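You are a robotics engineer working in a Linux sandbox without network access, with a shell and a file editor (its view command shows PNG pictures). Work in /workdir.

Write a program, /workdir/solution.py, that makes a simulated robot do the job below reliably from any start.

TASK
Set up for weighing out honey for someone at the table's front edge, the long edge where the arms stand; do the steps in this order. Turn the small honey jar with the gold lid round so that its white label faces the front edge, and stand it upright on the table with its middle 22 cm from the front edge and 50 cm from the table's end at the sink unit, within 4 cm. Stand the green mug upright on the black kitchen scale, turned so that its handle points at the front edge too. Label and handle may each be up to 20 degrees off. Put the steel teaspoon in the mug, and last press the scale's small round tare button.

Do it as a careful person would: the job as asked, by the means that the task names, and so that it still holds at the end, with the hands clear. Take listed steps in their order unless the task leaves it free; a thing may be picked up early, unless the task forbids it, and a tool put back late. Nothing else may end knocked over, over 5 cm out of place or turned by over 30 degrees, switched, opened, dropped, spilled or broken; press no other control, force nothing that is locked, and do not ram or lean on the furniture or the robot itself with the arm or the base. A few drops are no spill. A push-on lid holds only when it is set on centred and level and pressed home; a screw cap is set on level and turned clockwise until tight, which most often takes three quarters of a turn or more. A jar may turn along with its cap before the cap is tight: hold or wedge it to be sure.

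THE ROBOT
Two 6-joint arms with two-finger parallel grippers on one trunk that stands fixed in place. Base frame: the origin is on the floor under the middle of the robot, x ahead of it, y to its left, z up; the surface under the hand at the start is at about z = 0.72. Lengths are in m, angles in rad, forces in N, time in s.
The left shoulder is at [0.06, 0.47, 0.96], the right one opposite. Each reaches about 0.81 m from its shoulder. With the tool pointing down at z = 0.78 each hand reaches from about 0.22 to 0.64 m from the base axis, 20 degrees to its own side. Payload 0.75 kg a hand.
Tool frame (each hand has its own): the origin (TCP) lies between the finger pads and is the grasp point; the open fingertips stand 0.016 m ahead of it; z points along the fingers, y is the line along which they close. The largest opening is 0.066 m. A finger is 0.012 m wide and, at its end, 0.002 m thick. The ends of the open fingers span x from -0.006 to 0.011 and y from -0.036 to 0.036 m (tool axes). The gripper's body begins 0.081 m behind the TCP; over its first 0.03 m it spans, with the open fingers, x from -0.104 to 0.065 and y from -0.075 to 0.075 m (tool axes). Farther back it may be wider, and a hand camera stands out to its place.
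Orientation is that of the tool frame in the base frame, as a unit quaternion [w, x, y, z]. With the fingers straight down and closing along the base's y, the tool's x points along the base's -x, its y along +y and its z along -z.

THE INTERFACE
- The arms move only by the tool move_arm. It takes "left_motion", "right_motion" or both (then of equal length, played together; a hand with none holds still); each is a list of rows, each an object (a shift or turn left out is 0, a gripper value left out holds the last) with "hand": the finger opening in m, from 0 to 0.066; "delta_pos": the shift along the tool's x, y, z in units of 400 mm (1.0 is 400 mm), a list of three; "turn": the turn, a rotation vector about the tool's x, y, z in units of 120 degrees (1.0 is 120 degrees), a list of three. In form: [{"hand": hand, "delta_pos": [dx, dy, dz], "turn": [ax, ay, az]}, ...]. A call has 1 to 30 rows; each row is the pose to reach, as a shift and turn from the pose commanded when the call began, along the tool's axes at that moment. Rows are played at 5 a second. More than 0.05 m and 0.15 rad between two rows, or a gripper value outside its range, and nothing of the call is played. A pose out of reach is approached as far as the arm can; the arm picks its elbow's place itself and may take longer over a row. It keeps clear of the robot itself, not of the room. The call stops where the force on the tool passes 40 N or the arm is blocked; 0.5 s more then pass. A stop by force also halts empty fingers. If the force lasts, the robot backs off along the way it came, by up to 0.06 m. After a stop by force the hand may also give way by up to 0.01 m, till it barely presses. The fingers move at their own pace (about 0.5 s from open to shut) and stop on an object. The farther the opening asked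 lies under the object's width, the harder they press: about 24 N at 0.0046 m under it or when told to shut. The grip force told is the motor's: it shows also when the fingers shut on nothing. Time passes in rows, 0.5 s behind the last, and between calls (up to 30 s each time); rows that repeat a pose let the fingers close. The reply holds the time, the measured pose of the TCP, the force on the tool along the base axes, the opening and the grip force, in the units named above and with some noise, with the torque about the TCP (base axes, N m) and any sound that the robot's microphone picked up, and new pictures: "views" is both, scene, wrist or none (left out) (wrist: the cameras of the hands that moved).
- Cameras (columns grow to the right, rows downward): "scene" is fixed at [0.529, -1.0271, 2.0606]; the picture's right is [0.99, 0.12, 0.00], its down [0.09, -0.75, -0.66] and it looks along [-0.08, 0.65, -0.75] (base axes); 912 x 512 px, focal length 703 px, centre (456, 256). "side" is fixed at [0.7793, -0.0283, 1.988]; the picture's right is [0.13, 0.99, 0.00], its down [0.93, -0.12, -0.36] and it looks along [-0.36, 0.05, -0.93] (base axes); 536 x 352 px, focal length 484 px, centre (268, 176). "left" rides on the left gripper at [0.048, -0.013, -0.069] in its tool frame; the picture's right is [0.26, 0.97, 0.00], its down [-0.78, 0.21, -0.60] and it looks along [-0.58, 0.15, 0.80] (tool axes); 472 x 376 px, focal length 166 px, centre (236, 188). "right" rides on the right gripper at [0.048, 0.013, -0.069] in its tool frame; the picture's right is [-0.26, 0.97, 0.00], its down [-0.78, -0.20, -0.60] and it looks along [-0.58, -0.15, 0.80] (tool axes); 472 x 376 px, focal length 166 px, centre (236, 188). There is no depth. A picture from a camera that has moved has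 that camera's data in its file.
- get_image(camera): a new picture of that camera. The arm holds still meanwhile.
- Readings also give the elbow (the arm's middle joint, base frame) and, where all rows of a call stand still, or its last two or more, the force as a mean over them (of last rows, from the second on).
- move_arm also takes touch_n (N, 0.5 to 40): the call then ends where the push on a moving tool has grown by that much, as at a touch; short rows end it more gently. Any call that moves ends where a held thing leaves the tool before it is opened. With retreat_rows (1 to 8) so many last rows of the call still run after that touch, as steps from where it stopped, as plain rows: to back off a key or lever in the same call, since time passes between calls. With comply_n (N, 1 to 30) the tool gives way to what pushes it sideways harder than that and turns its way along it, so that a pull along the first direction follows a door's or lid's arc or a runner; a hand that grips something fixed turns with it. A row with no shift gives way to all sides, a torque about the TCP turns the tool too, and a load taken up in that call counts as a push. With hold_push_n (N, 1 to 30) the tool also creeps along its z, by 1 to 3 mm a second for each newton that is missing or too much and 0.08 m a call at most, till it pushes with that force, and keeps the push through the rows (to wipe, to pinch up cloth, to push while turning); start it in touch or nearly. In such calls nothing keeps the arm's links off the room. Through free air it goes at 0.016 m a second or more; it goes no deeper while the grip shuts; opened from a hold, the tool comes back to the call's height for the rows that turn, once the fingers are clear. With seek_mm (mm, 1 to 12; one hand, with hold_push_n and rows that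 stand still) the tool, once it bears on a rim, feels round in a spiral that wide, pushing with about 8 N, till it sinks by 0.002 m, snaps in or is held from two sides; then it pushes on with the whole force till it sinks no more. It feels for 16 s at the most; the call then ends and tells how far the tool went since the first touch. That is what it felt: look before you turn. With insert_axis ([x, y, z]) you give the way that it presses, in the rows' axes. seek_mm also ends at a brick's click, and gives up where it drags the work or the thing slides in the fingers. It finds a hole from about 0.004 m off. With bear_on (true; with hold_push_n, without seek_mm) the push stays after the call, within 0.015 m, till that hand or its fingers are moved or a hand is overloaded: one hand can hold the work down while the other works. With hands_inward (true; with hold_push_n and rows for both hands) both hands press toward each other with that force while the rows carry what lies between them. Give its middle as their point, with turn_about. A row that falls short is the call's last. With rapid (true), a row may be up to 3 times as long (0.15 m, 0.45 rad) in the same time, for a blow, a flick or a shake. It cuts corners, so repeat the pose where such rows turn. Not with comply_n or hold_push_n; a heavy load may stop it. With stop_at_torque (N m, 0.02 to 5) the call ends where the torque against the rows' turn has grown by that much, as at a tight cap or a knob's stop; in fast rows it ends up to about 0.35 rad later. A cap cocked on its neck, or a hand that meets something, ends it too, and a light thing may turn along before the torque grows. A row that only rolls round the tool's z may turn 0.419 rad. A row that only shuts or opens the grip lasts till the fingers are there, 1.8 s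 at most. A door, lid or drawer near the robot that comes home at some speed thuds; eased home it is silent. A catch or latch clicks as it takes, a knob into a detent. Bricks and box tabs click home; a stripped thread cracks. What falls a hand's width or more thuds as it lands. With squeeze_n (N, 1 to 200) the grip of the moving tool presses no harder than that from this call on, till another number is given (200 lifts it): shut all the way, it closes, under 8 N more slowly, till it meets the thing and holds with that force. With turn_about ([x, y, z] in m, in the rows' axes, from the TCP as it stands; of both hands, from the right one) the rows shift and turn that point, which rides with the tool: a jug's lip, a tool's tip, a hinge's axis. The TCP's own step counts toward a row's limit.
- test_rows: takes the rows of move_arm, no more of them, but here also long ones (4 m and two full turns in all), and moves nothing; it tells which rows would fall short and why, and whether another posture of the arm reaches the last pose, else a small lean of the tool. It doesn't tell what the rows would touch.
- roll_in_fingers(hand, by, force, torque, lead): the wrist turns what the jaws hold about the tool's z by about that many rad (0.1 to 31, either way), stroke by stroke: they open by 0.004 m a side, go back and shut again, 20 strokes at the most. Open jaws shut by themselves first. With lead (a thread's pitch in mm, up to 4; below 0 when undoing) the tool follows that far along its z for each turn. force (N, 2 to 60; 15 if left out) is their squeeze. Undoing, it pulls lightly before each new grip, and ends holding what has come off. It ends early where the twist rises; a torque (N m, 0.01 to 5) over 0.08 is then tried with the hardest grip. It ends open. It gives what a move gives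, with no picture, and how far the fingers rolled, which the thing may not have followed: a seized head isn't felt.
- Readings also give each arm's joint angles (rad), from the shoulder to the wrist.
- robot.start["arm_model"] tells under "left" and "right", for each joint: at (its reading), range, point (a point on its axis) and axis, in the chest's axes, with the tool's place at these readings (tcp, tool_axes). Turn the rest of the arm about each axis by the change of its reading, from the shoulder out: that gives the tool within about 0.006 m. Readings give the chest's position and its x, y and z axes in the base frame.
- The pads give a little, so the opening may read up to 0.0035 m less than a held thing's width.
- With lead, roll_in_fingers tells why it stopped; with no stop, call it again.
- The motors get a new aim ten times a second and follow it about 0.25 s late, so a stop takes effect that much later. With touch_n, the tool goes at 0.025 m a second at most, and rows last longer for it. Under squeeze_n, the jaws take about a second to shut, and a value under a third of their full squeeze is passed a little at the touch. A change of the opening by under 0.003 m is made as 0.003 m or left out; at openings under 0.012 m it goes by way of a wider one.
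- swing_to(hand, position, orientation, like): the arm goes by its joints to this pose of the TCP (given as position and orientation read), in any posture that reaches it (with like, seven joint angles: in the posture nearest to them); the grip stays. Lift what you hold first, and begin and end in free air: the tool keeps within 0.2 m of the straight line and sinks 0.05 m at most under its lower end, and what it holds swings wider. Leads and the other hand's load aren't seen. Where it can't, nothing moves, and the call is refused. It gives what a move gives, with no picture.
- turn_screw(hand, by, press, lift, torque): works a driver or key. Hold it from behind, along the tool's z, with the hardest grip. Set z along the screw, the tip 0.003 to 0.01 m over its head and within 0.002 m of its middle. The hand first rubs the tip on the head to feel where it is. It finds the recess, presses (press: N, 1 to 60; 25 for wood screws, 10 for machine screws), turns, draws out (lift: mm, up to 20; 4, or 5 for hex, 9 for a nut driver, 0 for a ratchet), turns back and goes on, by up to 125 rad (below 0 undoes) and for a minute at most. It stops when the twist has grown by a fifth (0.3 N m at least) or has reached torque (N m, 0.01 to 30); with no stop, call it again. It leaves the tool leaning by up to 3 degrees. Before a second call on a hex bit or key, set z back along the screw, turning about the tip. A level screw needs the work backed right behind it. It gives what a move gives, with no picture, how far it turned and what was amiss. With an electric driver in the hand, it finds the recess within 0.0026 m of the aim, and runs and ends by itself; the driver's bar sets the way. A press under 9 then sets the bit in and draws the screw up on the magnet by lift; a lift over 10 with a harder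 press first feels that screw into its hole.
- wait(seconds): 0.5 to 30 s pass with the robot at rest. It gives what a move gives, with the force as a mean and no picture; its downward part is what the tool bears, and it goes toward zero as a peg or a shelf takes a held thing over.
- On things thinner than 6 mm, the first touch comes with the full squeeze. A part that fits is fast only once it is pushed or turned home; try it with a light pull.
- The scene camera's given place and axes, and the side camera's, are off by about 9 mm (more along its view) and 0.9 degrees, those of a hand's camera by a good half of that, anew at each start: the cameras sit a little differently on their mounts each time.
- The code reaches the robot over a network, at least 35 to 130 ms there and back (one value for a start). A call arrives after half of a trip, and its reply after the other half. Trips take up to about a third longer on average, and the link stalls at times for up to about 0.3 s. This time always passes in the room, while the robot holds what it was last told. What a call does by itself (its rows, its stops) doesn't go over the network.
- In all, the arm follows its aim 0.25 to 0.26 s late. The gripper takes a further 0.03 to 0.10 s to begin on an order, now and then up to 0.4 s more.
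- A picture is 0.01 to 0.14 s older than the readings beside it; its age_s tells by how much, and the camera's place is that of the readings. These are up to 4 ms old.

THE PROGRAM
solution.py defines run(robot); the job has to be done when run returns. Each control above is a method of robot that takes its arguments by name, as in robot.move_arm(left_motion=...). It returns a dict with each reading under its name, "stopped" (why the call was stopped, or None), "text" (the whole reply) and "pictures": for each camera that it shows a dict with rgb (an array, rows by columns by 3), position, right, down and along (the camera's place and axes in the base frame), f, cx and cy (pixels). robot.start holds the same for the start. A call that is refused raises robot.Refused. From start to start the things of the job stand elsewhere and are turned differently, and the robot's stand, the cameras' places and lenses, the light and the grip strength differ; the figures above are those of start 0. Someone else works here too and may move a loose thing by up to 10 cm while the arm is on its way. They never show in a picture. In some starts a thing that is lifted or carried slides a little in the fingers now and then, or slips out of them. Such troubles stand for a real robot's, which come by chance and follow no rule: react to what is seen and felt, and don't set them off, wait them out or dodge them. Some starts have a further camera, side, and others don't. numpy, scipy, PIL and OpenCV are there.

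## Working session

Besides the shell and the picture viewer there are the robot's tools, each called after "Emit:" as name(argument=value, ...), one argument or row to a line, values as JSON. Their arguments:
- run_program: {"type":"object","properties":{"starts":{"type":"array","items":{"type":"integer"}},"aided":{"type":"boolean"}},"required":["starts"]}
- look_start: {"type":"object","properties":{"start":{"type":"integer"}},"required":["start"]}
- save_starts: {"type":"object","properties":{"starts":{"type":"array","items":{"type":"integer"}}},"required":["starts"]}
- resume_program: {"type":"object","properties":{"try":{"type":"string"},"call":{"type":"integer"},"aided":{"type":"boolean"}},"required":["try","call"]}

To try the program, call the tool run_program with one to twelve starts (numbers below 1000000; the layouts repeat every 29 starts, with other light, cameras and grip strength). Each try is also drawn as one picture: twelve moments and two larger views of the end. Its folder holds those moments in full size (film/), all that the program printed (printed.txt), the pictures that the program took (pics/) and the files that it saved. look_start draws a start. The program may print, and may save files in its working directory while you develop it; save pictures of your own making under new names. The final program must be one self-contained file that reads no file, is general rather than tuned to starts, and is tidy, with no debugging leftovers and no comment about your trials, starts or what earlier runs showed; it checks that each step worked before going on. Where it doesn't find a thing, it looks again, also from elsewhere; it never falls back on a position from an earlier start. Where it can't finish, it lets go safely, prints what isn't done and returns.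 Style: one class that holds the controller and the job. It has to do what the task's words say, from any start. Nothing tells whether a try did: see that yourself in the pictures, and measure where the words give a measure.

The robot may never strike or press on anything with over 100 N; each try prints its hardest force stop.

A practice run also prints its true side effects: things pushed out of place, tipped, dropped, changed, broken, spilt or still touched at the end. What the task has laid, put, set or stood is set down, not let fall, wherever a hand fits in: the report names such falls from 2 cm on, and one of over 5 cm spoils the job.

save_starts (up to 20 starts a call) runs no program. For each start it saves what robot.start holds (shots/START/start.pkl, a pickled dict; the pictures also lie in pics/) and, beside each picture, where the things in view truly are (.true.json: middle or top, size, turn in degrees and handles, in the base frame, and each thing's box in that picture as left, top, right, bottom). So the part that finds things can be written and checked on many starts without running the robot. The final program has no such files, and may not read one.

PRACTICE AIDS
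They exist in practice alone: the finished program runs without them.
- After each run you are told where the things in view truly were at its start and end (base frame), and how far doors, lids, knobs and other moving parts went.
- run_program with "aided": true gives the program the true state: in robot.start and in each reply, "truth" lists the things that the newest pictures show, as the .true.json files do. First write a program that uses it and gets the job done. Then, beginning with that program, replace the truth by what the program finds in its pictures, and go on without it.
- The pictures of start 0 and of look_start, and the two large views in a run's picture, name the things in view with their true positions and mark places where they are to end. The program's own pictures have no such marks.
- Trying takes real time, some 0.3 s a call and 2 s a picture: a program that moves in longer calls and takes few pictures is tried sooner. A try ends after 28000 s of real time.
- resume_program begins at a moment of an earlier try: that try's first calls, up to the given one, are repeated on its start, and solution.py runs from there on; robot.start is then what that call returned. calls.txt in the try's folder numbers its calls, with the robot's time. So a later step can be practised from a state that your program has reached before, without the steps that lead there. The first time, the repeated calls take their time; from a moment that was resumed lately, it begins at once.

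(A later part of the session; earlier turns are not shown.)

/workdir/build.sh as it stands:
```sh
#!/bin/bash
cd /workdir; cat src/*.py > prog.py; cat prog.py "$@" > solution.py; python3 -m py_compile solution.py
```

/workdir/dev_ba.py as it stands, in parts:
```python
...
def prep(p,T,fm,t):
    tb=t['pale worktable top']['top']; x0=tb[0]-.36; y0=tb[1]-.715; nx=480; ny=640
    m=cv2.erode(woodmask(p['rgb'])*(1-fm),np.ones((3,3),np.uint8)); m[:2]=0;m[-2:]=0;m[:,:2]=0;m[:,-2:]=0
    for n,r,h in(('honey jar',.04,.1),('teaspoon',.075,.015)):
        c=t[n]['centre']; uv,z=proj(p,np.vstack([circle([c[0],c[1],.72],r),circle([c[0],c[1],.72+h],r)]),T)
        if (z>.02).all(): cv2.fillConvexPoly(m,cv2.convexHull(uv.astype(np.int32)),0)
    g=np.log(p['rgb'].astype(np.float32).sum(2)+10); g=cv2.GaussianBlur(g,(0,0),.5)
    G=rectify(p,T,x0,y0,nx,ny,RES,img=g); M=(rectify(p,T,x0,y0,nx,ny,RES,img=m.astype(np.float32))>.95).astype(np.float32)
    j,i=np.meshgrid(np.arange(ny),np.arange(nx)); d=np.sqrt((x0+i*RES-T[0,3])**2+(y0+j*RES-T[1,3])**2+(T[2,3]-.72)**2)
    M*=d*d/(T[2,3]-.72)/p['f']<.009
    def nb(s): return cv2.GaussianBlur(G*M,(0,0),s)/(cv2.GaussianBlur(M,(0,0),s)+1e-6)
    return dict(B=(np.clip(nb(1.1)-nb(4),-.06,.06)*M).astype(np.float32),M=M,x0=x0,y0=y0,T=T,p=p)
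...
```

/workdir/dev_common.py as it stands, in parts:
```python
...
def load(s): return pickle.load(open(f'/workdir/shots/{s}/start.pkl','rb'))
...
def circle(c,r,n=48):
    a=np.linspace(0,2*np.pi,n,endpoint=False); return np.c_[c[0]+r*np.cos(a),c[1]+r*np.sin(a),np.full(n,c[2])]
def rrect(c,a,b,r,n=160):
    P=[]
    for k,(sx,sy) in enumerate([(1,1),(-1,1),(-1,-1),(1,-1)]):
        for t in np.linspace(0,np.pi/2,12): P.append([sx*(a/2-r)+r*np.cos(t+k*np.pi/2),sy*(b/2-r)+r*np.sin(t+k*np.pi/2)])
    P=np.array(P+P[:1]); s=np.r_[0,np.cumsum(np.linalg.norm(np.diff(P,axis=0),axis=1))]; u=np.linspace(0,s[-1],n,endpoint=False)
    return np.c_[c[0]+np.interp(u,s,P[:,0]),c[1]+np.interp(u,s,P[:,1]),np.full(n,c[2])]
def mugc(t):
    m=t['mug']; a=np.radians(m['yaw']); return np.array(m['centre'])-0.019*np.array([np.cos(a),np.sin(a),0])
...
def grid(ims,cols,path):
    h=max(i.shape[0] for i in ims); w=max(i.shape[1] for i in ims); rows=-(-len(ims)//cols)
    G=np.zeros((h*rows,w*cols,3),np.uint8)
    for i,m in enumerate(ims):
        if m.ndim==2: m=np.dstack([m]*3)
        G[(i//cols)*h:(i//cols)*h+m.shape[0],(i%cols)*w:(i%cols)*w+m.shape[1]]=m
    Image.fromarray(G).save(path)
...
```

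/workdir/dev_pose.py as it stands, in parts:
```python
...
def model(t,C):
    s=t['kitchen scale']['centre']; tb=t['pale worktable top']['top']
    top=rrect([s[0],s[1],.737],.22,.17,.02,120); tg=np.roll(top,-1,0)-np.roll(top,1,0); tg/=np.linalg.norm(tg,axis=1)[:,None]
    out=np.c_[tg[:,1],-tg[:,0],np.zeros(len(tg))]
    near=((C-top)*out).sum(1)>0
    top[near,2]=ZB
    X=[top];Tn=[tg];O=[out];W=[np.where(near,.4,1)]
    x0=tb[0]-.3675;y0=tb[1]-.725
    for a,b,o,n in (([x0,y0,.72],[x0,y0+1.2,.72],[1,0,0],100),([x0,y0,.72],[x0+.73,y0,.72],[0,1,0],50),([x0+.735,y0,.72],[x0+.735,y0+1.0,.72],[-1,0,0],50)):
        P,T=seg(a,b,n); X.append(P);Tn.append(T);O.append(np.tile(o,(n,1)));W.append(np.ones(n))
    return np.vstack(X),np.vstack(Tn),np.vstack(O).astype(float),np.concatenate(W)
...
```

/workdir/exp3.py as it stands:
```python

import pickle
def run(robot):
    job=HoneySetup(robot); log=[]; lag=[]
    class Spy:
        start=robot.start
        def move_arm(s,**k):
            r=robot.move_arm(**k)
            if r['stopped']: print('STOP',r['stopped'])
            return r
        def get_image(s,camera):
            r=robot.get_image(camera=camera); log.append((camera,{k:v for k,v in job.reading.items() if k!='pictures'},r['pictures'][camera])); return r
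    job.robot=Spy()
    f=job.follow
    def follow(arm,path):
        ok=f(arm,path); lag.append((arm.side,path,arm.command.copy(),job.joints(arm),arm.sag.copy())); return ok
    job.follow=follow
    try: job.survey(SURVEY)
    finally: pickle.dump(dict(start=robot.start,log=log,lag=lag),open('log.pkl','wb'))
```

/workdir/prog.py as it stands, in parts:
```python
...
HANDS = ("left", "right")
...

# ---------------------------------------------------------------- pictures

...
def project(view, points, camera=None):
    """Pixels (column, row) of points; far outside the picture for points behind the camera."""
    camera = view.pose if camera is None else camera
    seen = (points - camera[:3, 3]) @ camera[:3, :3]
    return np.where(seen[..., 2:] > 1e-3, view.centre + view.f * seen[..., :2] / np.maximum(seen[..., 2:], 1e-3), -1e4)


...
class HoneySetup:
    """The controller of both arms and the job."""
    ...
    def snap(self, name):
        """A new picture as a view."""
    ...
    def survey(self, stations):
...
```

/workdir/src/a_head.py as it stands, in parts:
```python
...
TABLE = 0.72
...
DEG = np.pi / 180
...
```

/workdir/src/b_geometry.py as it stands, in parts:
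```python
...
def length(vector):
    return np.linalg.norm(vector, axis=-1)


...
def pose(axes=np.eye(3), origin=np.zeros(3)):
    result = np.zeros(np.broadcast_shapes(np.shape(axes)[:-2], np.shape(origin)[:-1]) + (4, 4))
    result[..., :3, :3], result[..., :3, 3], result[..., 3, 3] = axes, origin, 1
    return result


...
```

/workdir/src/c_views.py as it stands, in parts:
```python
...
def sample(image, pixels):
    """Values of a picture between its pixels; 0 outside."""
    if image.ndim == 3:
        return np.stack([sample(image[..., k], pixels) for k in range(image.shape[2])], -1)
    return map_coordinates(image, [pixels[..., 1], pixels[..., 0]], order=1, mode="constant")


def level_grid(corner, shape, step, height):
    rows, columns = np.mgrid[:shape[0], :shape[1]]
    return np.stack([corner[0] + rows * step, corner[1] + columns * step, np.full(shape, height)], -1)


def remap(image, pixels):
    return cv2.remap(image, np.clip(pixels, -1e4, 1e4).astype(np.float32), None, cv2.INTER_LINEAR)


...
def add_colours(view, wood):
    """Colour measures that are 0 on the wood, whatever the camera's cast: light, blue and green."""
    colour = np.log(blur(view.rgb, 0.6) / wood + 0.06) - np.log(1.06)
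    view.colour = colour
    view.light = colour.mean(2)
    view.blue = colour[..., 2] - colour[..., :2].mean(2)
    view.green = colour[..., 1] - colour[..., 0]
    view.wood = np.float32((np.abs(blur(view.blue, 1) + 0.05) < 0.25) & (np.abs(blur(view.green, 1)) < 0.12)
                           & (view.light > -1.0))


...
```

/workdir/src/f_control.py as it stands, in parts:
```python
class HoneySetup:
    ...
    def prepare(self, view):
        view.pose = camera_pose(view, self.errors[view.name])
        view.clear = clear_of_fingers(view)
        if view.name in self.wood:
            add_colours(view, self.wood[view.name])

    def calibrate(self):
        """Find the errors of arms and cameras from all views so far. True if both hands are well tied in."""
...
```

View /workdir/runs/006_start6/film.png

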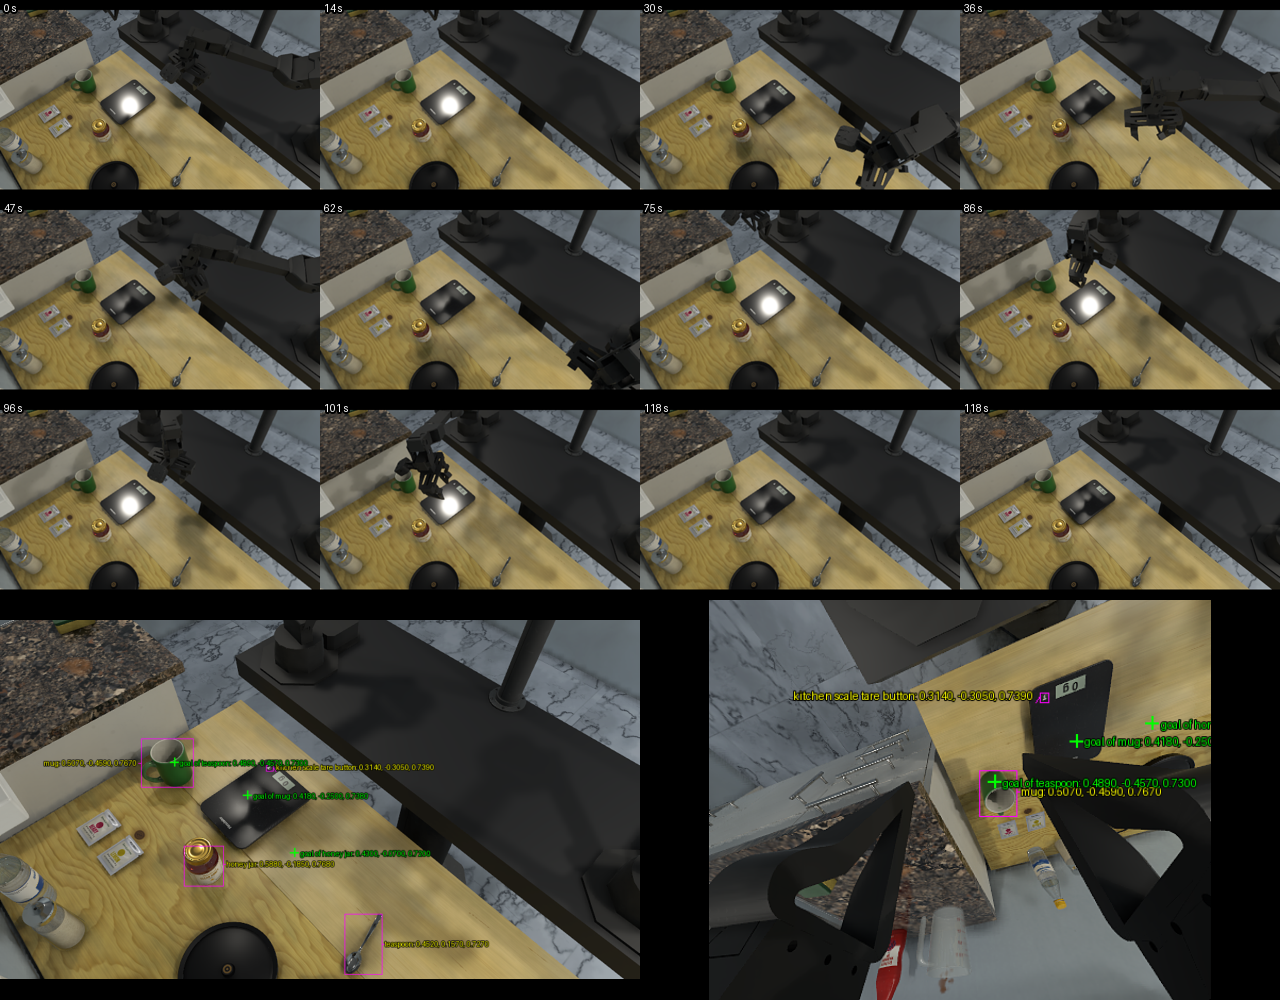

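```bash
cd /workdir && ls runs/006_start6 && cat runs/006_start6/printed.txt && head -30 runs/006_start6/calls.txt && cat > dev_replay.py <<'EOF'
import pickle, numpy as np, cv2, time, importlib, glob, os
import prog
from prog import *
from dev_common import grid
def logload(run): return pickle.load(open(f'/workdir/runs/{run}/log.pkl','rb'))
def truths(L):
    d={}
    for t in L['start'].get('truth',[]): d[t['name']]=t
    for c,r,p in L['log']:
        for t in r.get('truth',[]): d.setdefault(t['name'],t)
    return d
def replay(L,upto=None):
    class R:
        start=L['start']
        def get_image(s,camera): return {'pictures':{camera:s.pic}}
    rb=R(); job=HoneySetup(rb); job.relax=lambda arm:None
    for c,r,p in L['log'][:upto]:
        rb.pic=p; job.reading=r; job.snap(c)
    return job
def mark(img,view,X,k=1,col=(255,0,255),r=1):
    for u,v in project(view,np.atleast_2d(X)):
        if abs(u)<3000 and abs(v)<3000: cv2.circle(img,(int(round((u+.5)*k-.5)),int(round((v+.5)*k-.5))),r,col,-1)
EOF
cat > t1.py <<'EOF'
from dev_replay import *
import sys
L=logload(sys.argv[1])
grid([p['rgb'] for c,r,p in L['log'] if c in HANDS],4,'v/survey.png')
for side,path,cmd,j,sag in L['lag']:
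    print(side,len(path),np.round((j-path[-1])*1000,1),np.round(sag*1000,1))
EOF
python3 t1.py 006_start6
```

```text
calls.txt
film
film.png
log.pkl
pics
printed.txt
solution.py
1 5.0 s move_arm
2 10.0 s move_arm
3 13.6 s move_arm
4 18.2 s move_arm
5 23.2 s move_arm
6 24.6 s move_arm
7 25.4 s move_arm
8 25.5 s get_image
9 30.5 s move_arm
10 31.3 s move_arm
11 32.1 s move_arm
12 32.1 s get_image
13 36.4 s move_arm
14 37.1 s move_arm
15 37.2 s get_image
16 41.7 s move_arm
17 42.5 s move_arm
18 42.5 s get_image
19 46.7 s move_arm
20 47.5 s move_arm
21 47.6 s get_image
22 52.0 s move_arm
23 52.8 s move_arm
24 52.9 s get_image
25 56.1 s move_arm
26 56.9 s move_arm
27 56.9 s get_image
28 61.9 s move_arm
29 66.9 s move_arm
30 68.4 s move_arm
left 59 [ 39.5 -11.8  10.7 -28.   -5.8  34.1] [-23.9   0.2  -5.8   0.    0.  -20.6]
right 20 [ -9.1 -14.4   1.1  10.6  -1.2  -9.7] [ 5.6  1.8 -0.1  0.   0.   6. ]
left 26 [ -8.3  -3.4   6.9 -17.   -4.7  -3.7] [-18.8   1.1  -9.5   0.    3.1 -18.3]
left 23 [ -9.    6.   -1.2 -20.8  -2.2 -12.7] [-13.5  -3.6  -8.4   0.    3.1 -10.8]
left 18 [ -8.1  -1.6  -2.7 -11.2   2.7  -8.4] [-8.5 -3.8 -6.3  6.5  1.2 -6. ]
left 19 [-4.  -4.6  7.3 -7.6 -5.1 -3.7] [ -6.3  -2.2 -10.3  11.3   4.6  -3.6]
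left 18 [-4.2  0.1 -0.4  8.6 -2.1  1.3] [ -3.6  -1.1 -10.4   5.9   5.6  -4.2]
left 19 [ 0.5  1.  -0.2 -5.3  2.5 -0.6] [-4.1 -2.9 -9.9  9.3  3.8 -3.6]
left 13 [ 3.  11.8 -9.  -5.7  7.4 -2. ] [-6.1 -8.8 -4.9  9.3 -0.9 -2.6]
left 48 [ 34.  -13.2   1.7 -14.9  -2.   28.1] [-26.7   0.2  -6.3   9.3   0.6 -19.6]
right 25 [ 3.2 10.2  4.9 -0.5 -1.7  1.2] [ 3.5 -5.5 -2.6  0.   1.3  5.1]
right 22 [ 4.2  6.4 -1.9 -0.4  0.8  7.4] [  1.2 -10.4  -1.    0.    1.3   0.8]
right 18 [ 2.   2.9 -0.1 -4.5  5.5  4. ] [ -0.2 -13.3  -0.6   3.   -2.3  -1.4]
right 19 [  0.4  11.3 -17.5   0.4  10.2  -4.9] [ -0.2 -21.3  10.4   2.5  -8.1   1.4]
right 19 [ 2.6 -2.5  8.6 -7.  -4.4  1.2] [ -1.9 -18.6   4.8   6.9  -5.8   0.5]
right 19 [ -0.8  11.6 -26.1   6.9  15.8   2.9] [ -1.2 -26.7  20.9   2.6 -15.6  -1.4]
right 13 [-1.9 -3.4  9.3  4.6 -4.8  3.4] [  0.1 -23.6  14.8   2.6 -13.   -3.3]
right 48 [-11.5 -30.   13.6  11.  -12.2 -14.1] [  7.2  -4.5   6.3   2.6 -13.    5.3]
```

View /workdir/v/survey.png

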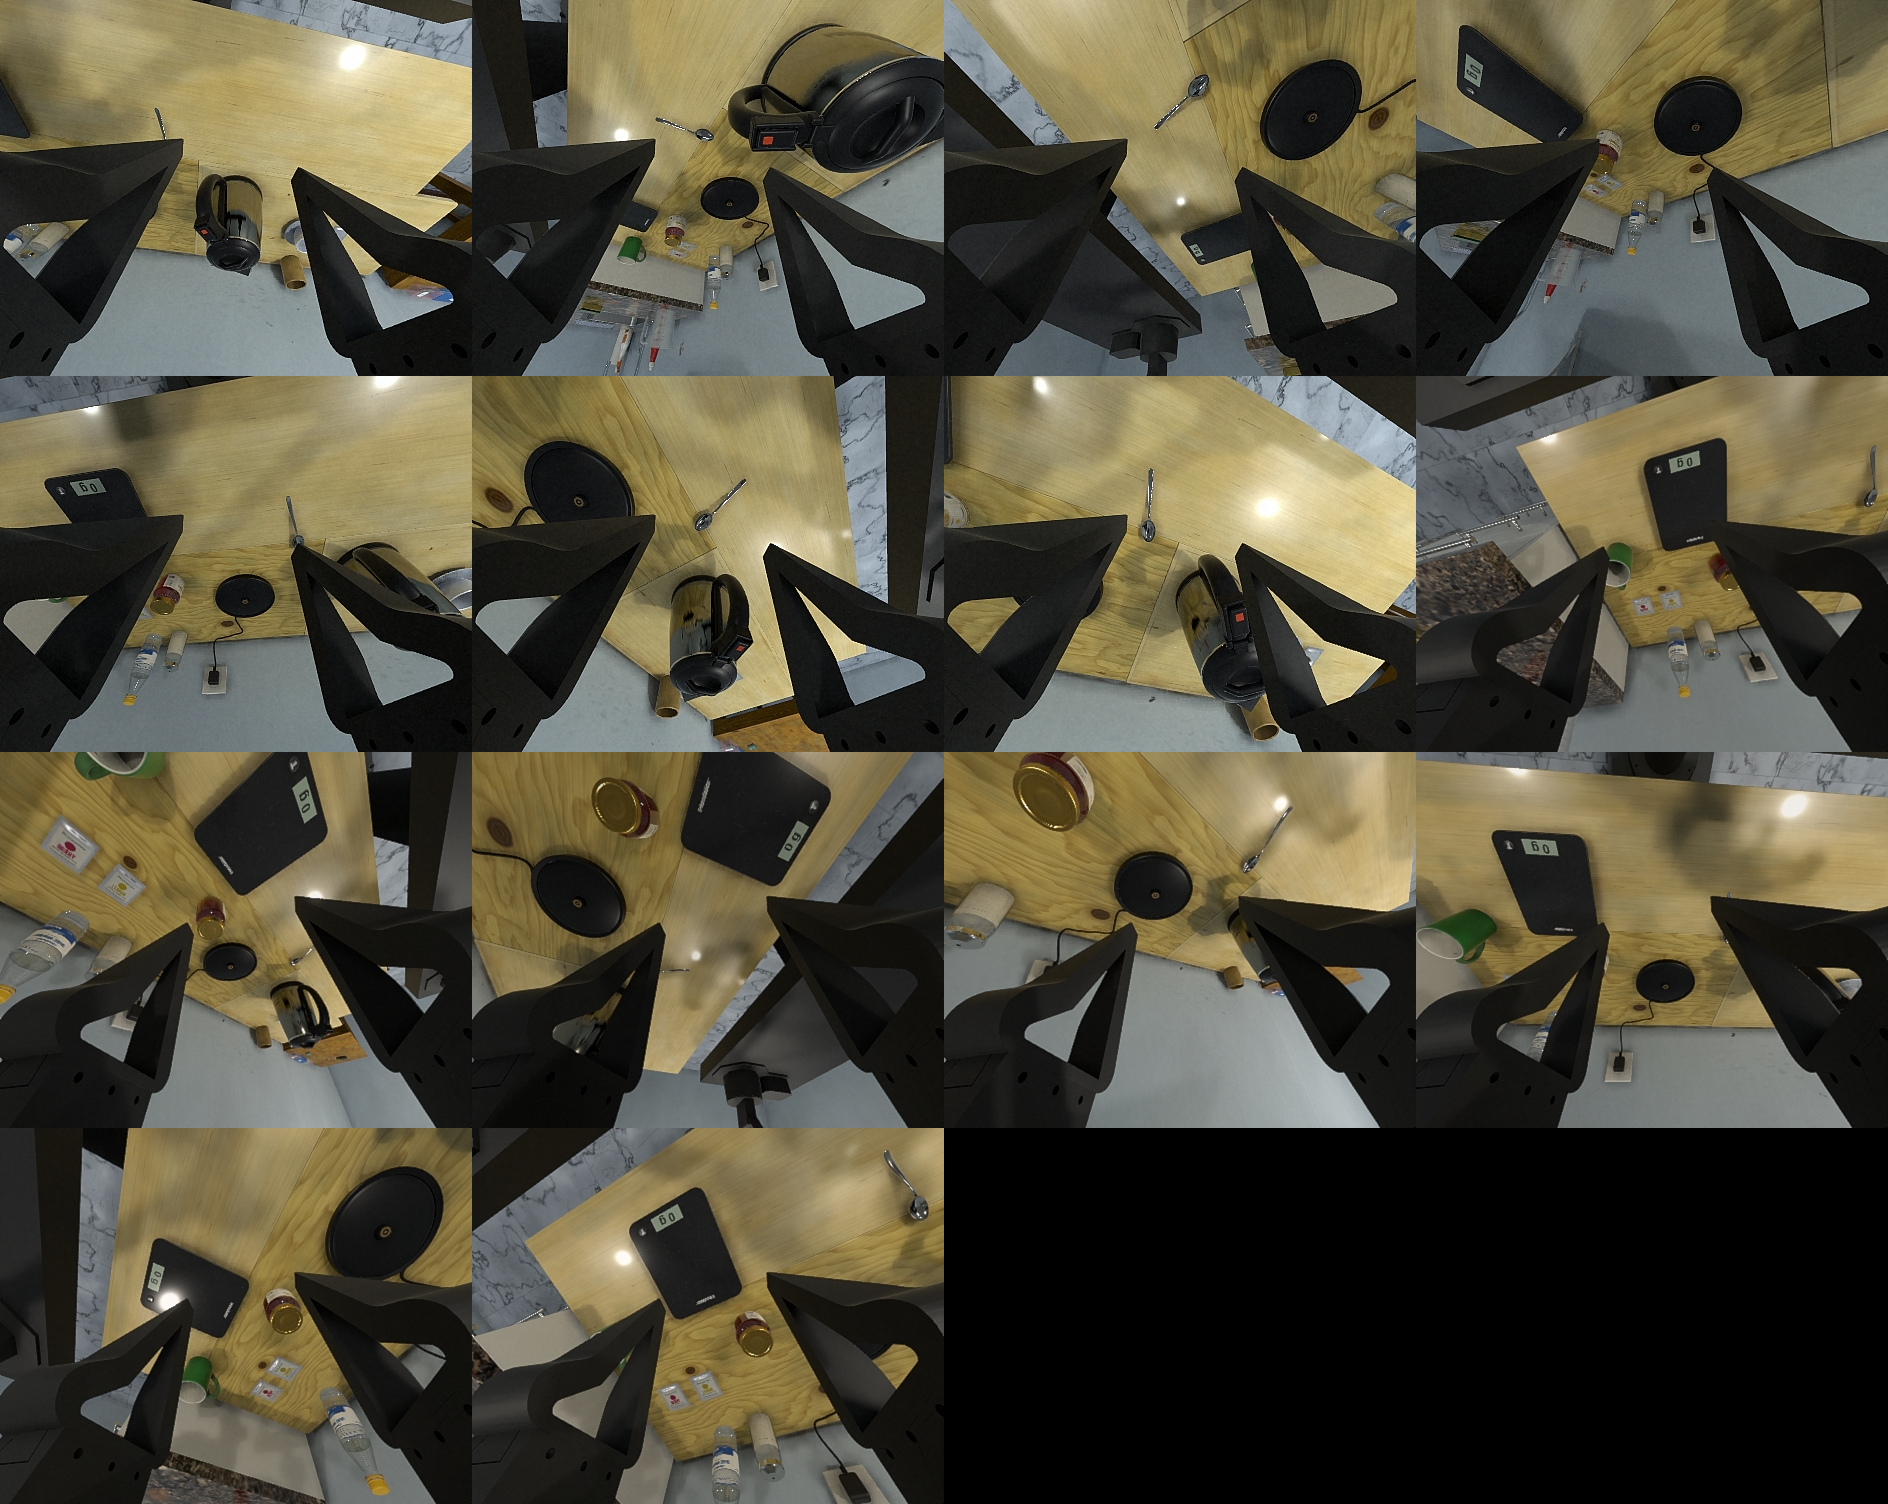

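```bash
cd /workdir && cat > t2.py <<'EOF'
from dev_replay import *
from dev_common import circle, rrect, mugc
import sys
np.set_printoptions(precision=2,suppress=True,linewidth=160)
for run in sys.argv[1:]:
    L=logload(run); job=replay(L); t0=time.time(); ok=job.calibrate(); T=truths(L)
    print(run,ok,job.matches,round(time.time()-t0,1),'s')
    for n,e in job.errors.items():
        if n in HANDS: print(' ',n,'q',e[:6]/DEG,'shift',e[6:9]*1000,'mount',e[9:12]/DEG,e[12:]*1000,'fing',job.arms[n].fingers*1000)
        else: print(' ',n,e[:3]/DEG,e[3:]*1000)
    ims=[]
    for v in job.views:
        k=2 if v.arm else 944/v.rgb.shape[1]
        im=cv2.resize(np.uint8(v.rgb),None,fx=k,fy=k,interpolation=cv2.INTER_CUBIC)
        j=np.array(T['honey jar']['centre']); mark(im,v,circle([j[0],j[1],.819],.03,16),k)
        m=mugc(T); mark(im,v,circle([m[0],m[1],.815],.039,16),k)
        s=np.array(T['kitchen scale']['centre']); mark(im,v,rrect([s[0],s[1],.738],.22,.17,.02,40),k)
        mark(im,v,np.array(T['kitchen scale tare button']['centre'])+[0,0,.002],k,(255,0,0))
        ims.append(im)
    grid([ims[i] for i in (1,4,9,11)],2,f'v/cal_{run}.png')
    pickle.dump(dict(errors=job.errors,fingers={s:a.fingers for s,a in job.arms.items()},wood=job.wood),open(f'runs/{run}/cal.pkl','wb'))
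EOF
python3 t2.py 006_start6 006_start0
```

```text
Traceback (most recent call last):
  File "/workdir/t2.py", line 6, in <module>
    L=logload(run); job=replay(L); t0=time.time(); ok=job.calibrate(); T=truths(L)
                                                      ~~~~~~~~~~~~~^^
  File "/workdir/prog.py", line 477, in calibrate
    matches = adjust_cameras(self.views, self.errors, outlines, step, search, only_wood)
  File "/workdir/prog.py", line 314, in adjust_cameras
    for *places, weight in match_textures(textures[pair[0]], textures[pair[1]], step, search):
                           ~~~~~~~~~~~~~~^^^^^^^^^^^^^^^^^^^^^^^^^^^^^^^^^^^^^^^^^^^^^^^^^^^^
  File "/workdir/prog.py", line 285, in match_textures
    score = cv2.matchTemplate(second.image[i - wide:i + wide + 1, j - wide:j + wide + 1],
cv2.error: OpenCV(4.12.0) /io/opencv/modules/imgproc/src/templmatch.cpp:1168: error: (-215:Assertion failed) (depth == CV_8U || depth == CV_32F) && type == _templ.type() && _img.dims() <= 2 in function 'matchTemplate'
```

```bash
cd /workdir && sed -i 's|colour = np.log(blur(view.rgb, 0.6) / wood + 0.06) - np.log(1.06)|colour = np.log((blur(view.rgb, 0.6) / wood + 0.06) / 1.06)|' src/c_views.py && ./build.sh exp3.py && python3 t2.py 006_start6 006_start0
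```

```text
006_start6 True {'scene': 2040, 'right': 9266, 'left': 8666, 'side': 2322} 21.3 s
  scene [ 0.86 -0.55  0.57] [ 3.94 -5.67 -8.53]
  right q [-0.55 -0.36  0.39  2.69  0.65  4.67] shift [ 8.02 -4.88 -0.6 ] mount [0.65 0.43 0.08] [-4.54  1.55 -6.67] fing [ 0.11  0.36 -0.65]
  left q [ 0.25 -0.04  0.08  0.1  -0.14 -1.47] shift [-0.42 -1.94  0.49] mount [ 0.23 -0.11  0.37] [-2.51  1.58  1.34] fing [ 0.67 -0.44  0.65]
  side [ 0.27 -0.49 -0.46] [ 5.76  3.49 -2.92]
006_start0 True {'scene': 1301, 'right': 3454, 'left': 5905, 'side': 946} 18.3 s
  scene [ 0.26 -0.87 -0.83] [ 7.37 -3.79  3.58]
  right q [-0.32  0.02 -0.52  2.45  2.95 -1.83] shift [ 5.99 -3.72 -0.75] mount [-0.12  0.3  -0.13] [-0.79  4.52  4.17] fing [ 0.22 -0.19  0.11]
  left q [-0.41  0.09  0.12  2.65 -0.47  0.76] shift [-9.   -2.88  0.61] mount [ 0.28  0.7  -1.07] [1.2  3.16 6.23] fing [ 0.53 -0.74 -0.35]
  side [ 0.09 -0.27 -0.48] [ 1.55 -4.72 -1.15]
```

View /workdir/v/cal_006_start6.png

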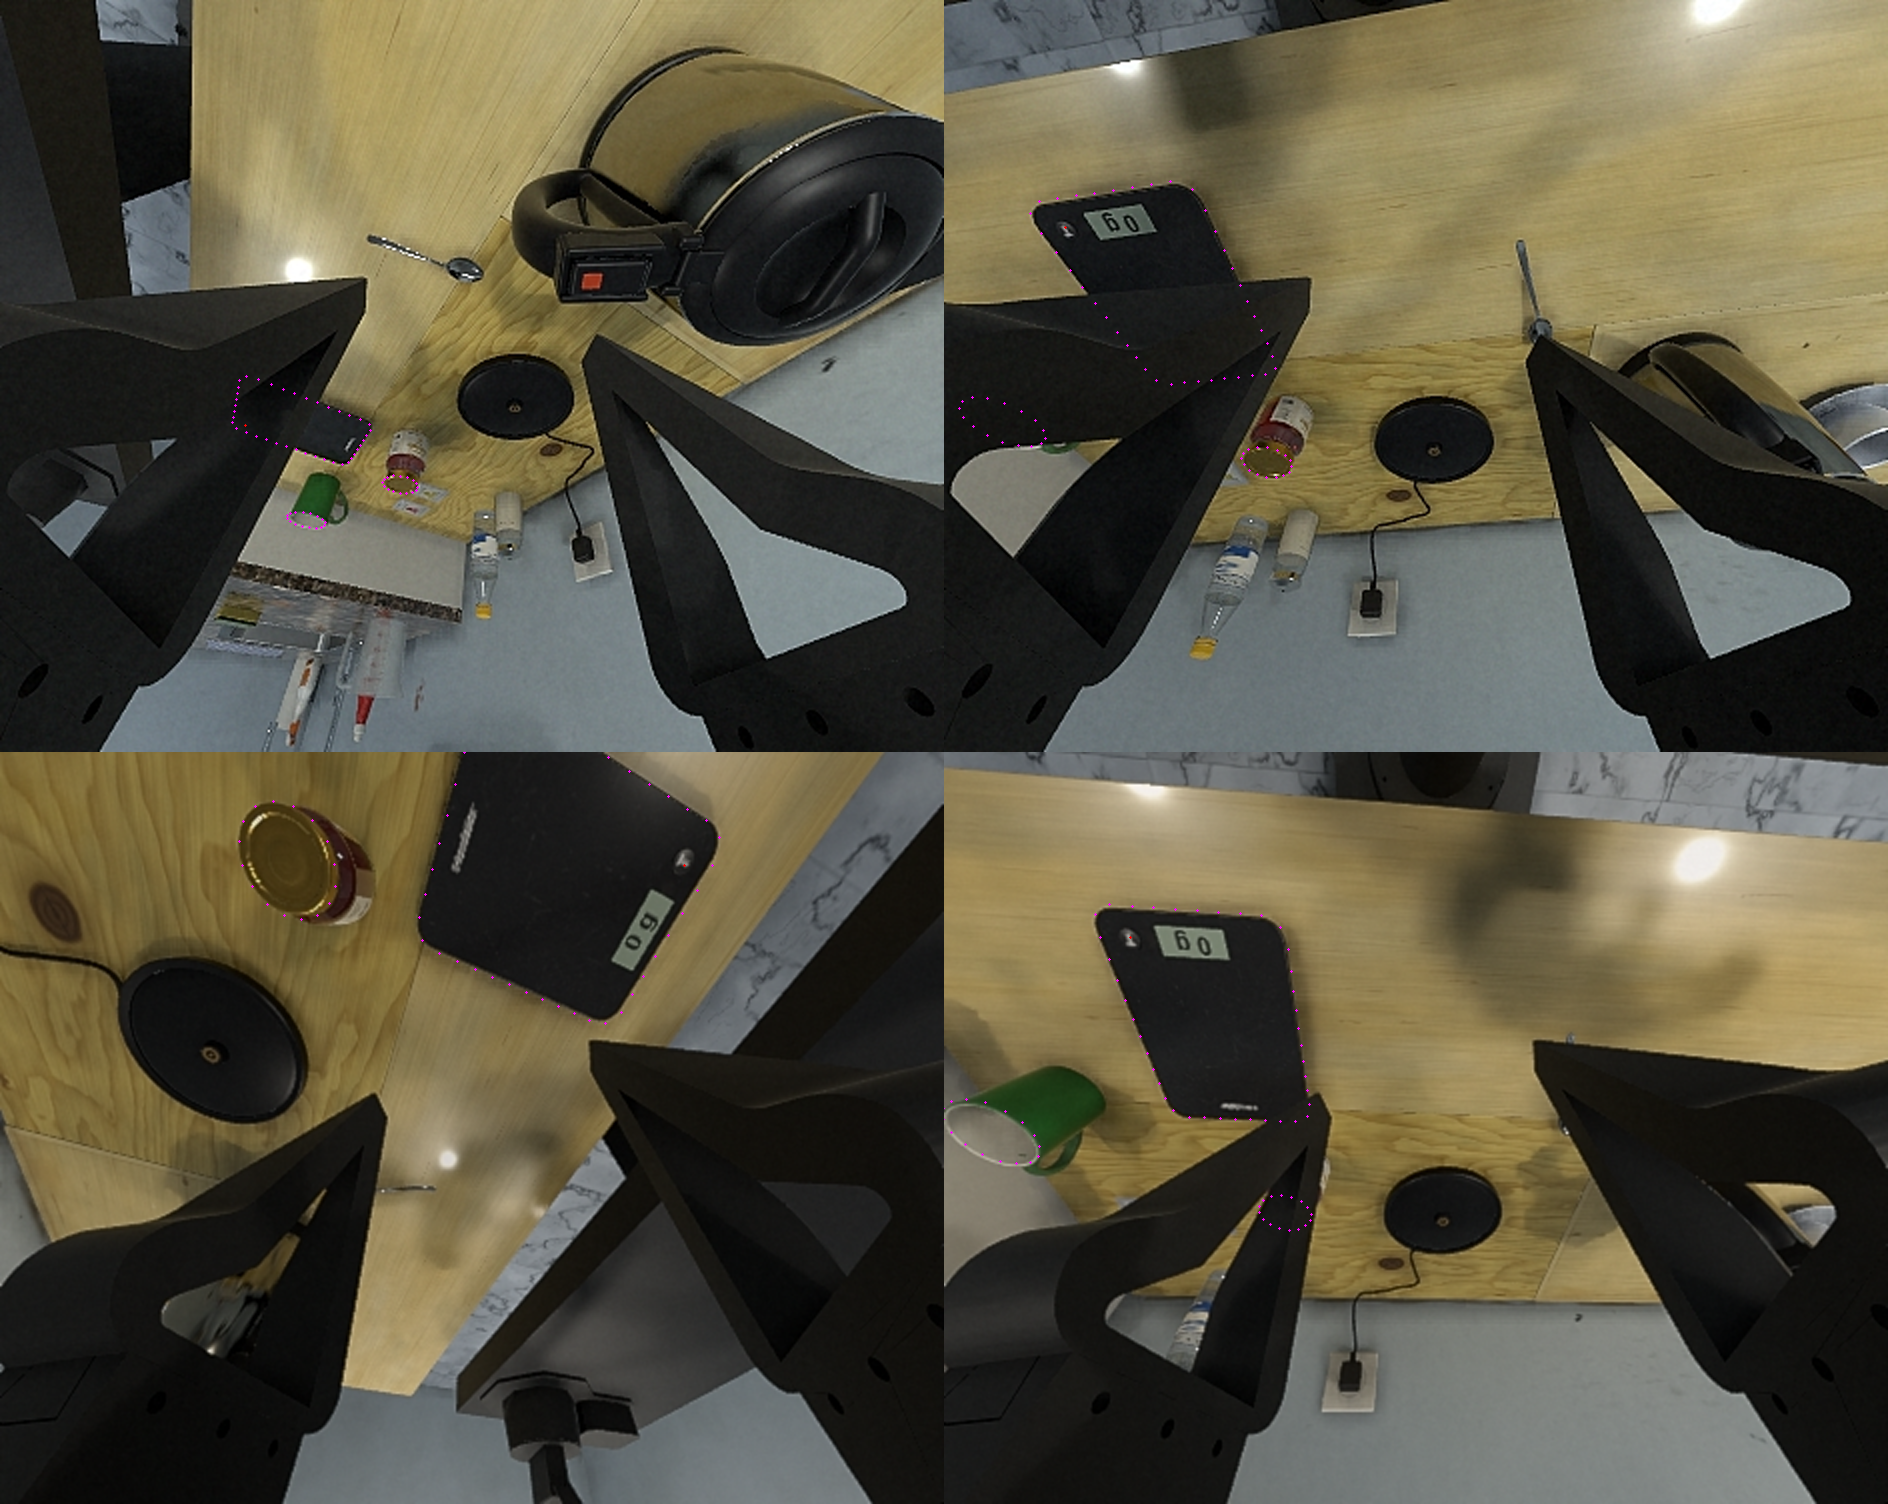

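```bash
cd /workdir && python3 t2.py 006_start3 006_start4 006_start8 006_start9
```

```text
006_start3 True {'scene': 1619, 'right': 6576, 'left': 8532, 'side': 1947} 22.8 s
  scene [-0.51  0.17  0.39] [  0.1    0.56 -19.97]
  right q [ 0.61 -0.   -0.5  -2.53 -2.79  4.61] shift [-6.48  0.52 -3.09] mount [ 0.01 -1.03  1.4 ] [ 5.3  -2.76 -1.94] fing [-1.51 -0.55 -0.85]
  left q [-0.42  0.08 -0.36  0.15 -2.25 -2.24] shift [ 0.88  0.17 -0.19] mount [-0.23 -1.23  1.41] [ 0.99 -1.76 -7.46] fing [-1.38  0.52  1.19]
  side [ 0.58 -0.19  0.19] [-0.52  3.98 -6.99]
006_start4 True {'scene': 861, 'right': 5205, 'left': 6798, 'side': 1568} 18.8 s
  scene [0.11 0.27 0.13] [-3.61  0.53 14.77]
  right q [ 0.46 -0.04 -0.02 -2.5  -0.16 -6.97] shift [-5.    3.34 -1.96] mount [ 0.21 -0.44  0.35] [ 4.59  3.02 -1.74] fing [ 0.14  0.49 -0.51]
  left q [-0.09 -0.02 -0.26 -1.09  2.38 -2.17] shift [ 7.99  3.28 -1.91] mount [0.47 0.16 0.52] [-3.66 -2.58  3.59] fing [-0.13 -0.06  0.1 ]
  side [0.42 1.17 0.16] [-2.67 -4.11 -5.33]
006_start8 True {'scene': 1107, 'right': 4977, 'left': 6347, 'side': 1233} 18.9 s
  scene [0.69 0.24 0.77] [-5.55  3.69 -5.09]
  right q [ 0.13  0.15 -0.39 -0.76  2.14 -2.1 ] shift [ 5.39  3.62 -3.09] mount [ 0.3   0.55 -0.08] [-1.85  1.27  0.46] fing [ 0.56  0.2  -1.18]
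  left q [-0.02  0.2  -0.69  0.04 -0.7   0.16] shift [-3.8   2.05 -2.35] mount [ 0.04  0.21 -0.51] [ 2.64 -0.22 -7.1 ] fing [ 0.35 -0.74 -0.41]
  side [-0.61 -0.04  0.15] [-1.36  1.96  1.97]
006_start9 True {'scene': 1005, 'right': 4010, 'left': 6858, 'side': 1277} 19.5 s
  scene [-1.19 -0.46  0.17] [ 3.93 -3.1  -0.81]
  right q [-1.34 -0.3   0.25  4.97 -1.32 -3.37] shift [ 1.71 -5.17  0.68] mount [-0.05 -0.27  0.18] [ 2.28 -1.8   1.92] fing [-0.04 -0.13 -0.43]
  left q [ 0.92 -0.37  0.5  -1.74 -1.29 -3.62] shift [ 0.77 -1.77  1.31] mount [ 0.2  -0.89 -0.05] [-1.18  3.02 -4.09] fing [-0.02  1.42  1.27]
  side [-0.31 -0.14 -0.63] [ 6.55  1.79 -3.35]
```

```bash
cd /workdir
cat >> dev_replay.py <<'EOF'
def ready(run):
    L=logload(run); job=replay(L); c=pickle.load(open(f'/workdir/runs/{run}/cal.pkl','rb'))
    for n in job.errors: job.errors[n][:]=c['errors'][n]
    for s,a in job.arms.items(): a.fingers=c['fingers'][s]
    job.wood=c['wood']
    for v in job.views: job.prepare(v)
    return job,truths(L)
RUNS=sorted(os.path.basename(os.path.dirname(p)) for p in glob.glob('/workdir/runs/00[67]_*/cal.pkl'))
np.set_printoptions(precision=3,suppress=True,linewidth=160)
EOF
cat > t3.py <<'EOF'
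from dev_replay import *
ims=[]
for run in RUNS[:6]:
    job,T=ready(run)
    g=level_grid((0.1,-0.7),(225,350),0.004,TABLE)
    n=sum(remap(v.clear,project(v,g)) for v in job.views); w=sum(remap(v.clear*v.wood,project(v,g)) for v in job.views)
    r=w/(n+1e-3)
    H=np.zeros(r.shape); alive=np.ones(r.shape,bool)
    for z in np.arange(0,0.3,0.01):
        gz=g+[0,0,z]; P=[project(v,gz) for v in job.views]
        n=sum(remap(v.clear,p) for v,p in zip(job.views,P)); w=sum(remap(v.clear*v.wood,p) for v,p in zip(job.views,P))
        alive&=w<0.25*n+0.01; H[alive]=z+.01
    ims+=[np.uint8(r*255),cv2.applyColorMap(np.uint8(H/.3*255),cv2.COLORMAP_JET)[...,::-1]]
grid([cv2.resize(i,None,fx=1.3,fy=1.3) for i in ims],4,'v/maps.png')
EOF
python3 t3.py
```

```text
(no output)
```

View /workdir/v/maps.png

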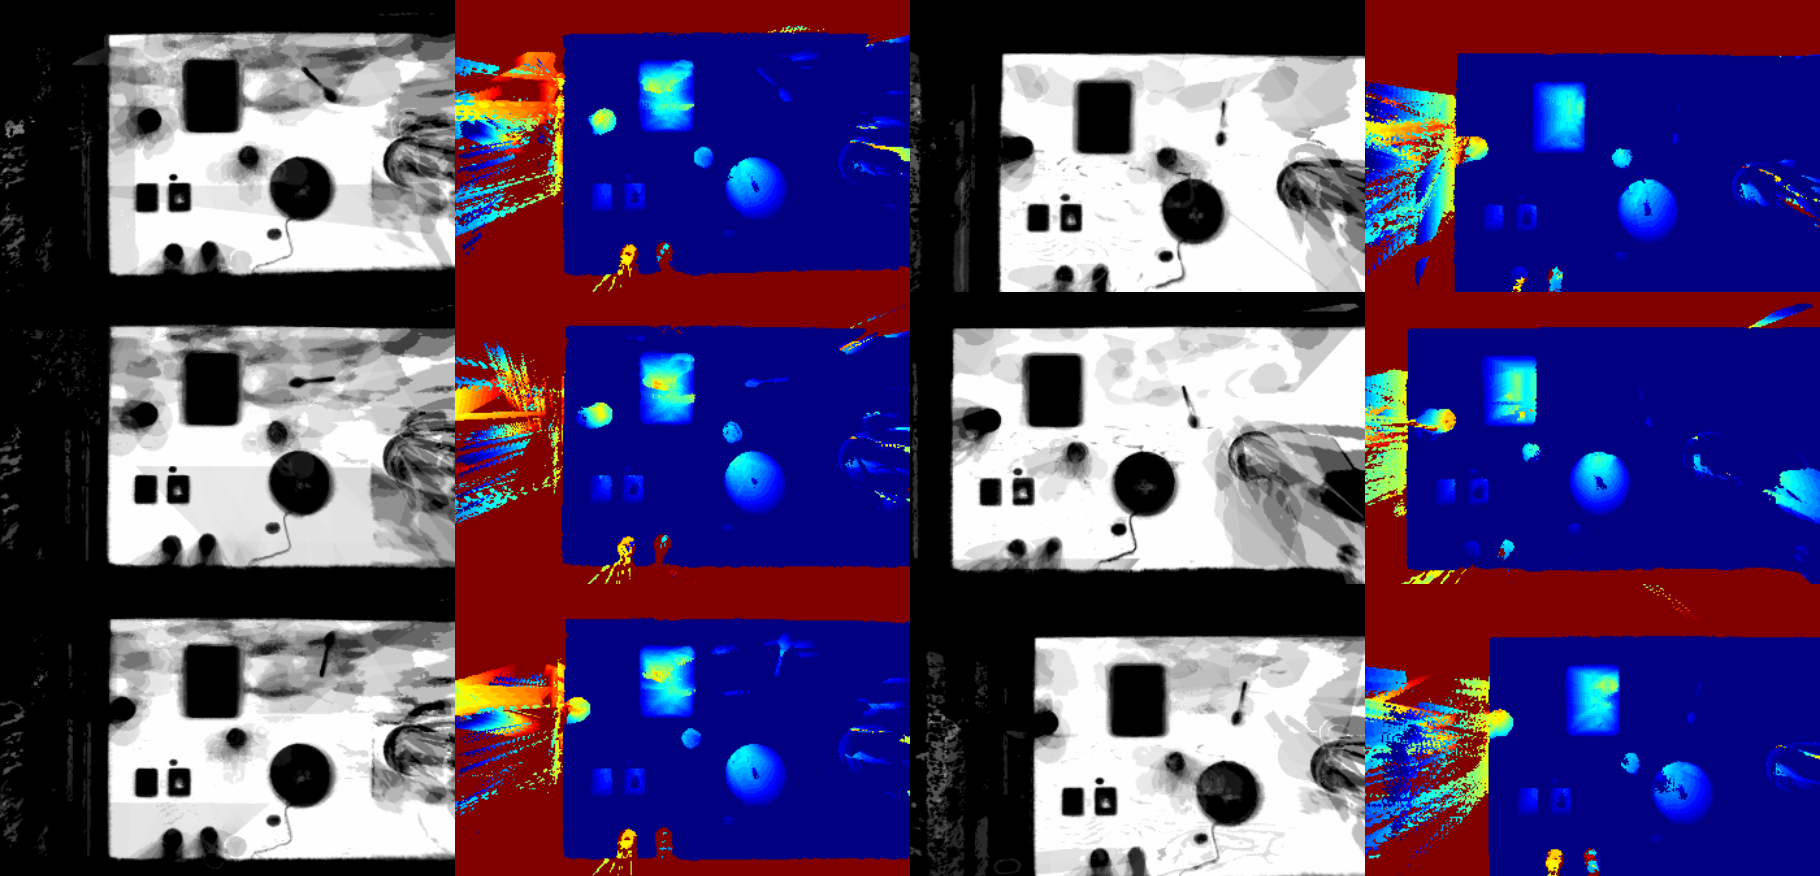

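```bash
cd /workdir && cat > t4.py <<'EOF'
from dev_replay import *
from dev_common import mugc
import sys
name=sys.argv[1]
ims=[]
for run in RUNS[:6]:
    job,T=ready(run)
    c=mugc(T) if name=='mug' else np.array(T[name]['centre'])
    vs=[v for v in job.views if v.arm and sample(v.clear,project(v,c+np.array([[0,0,0],[0,0,.05],[.04,0,0],[-.04,0,0],[0,.04,0],[0,-.04,0]]))).min()>.5]
    vs.sort(key=lambda v:length(v.pose[:3,3]-c))
    for v in [vs[0],vs[len(vs)//2]]:
        uv=project(v,c[None])[0]; s=0.085*v.f/((c-v.pose[:3,3])@v.pose[:3,2])
        g=np.stack(np.meshgrid(np.linspace(-s,s,220),np.linspace(-s,s,220)),-1)+uv
        ims+=[np.uint8(np.clip(remap(v.rgb,g)*1.2,0,255))]+[np.uint8(np.clip(128+k*remap(ch,g),0,255)) for ch,k in ((v.light,100),(v.blue,150),(v.green,200))]
grid(ims,8,'v/ch.png')
EOF
python3 t4.py 'honey jar'
```

```text
(no output)
```

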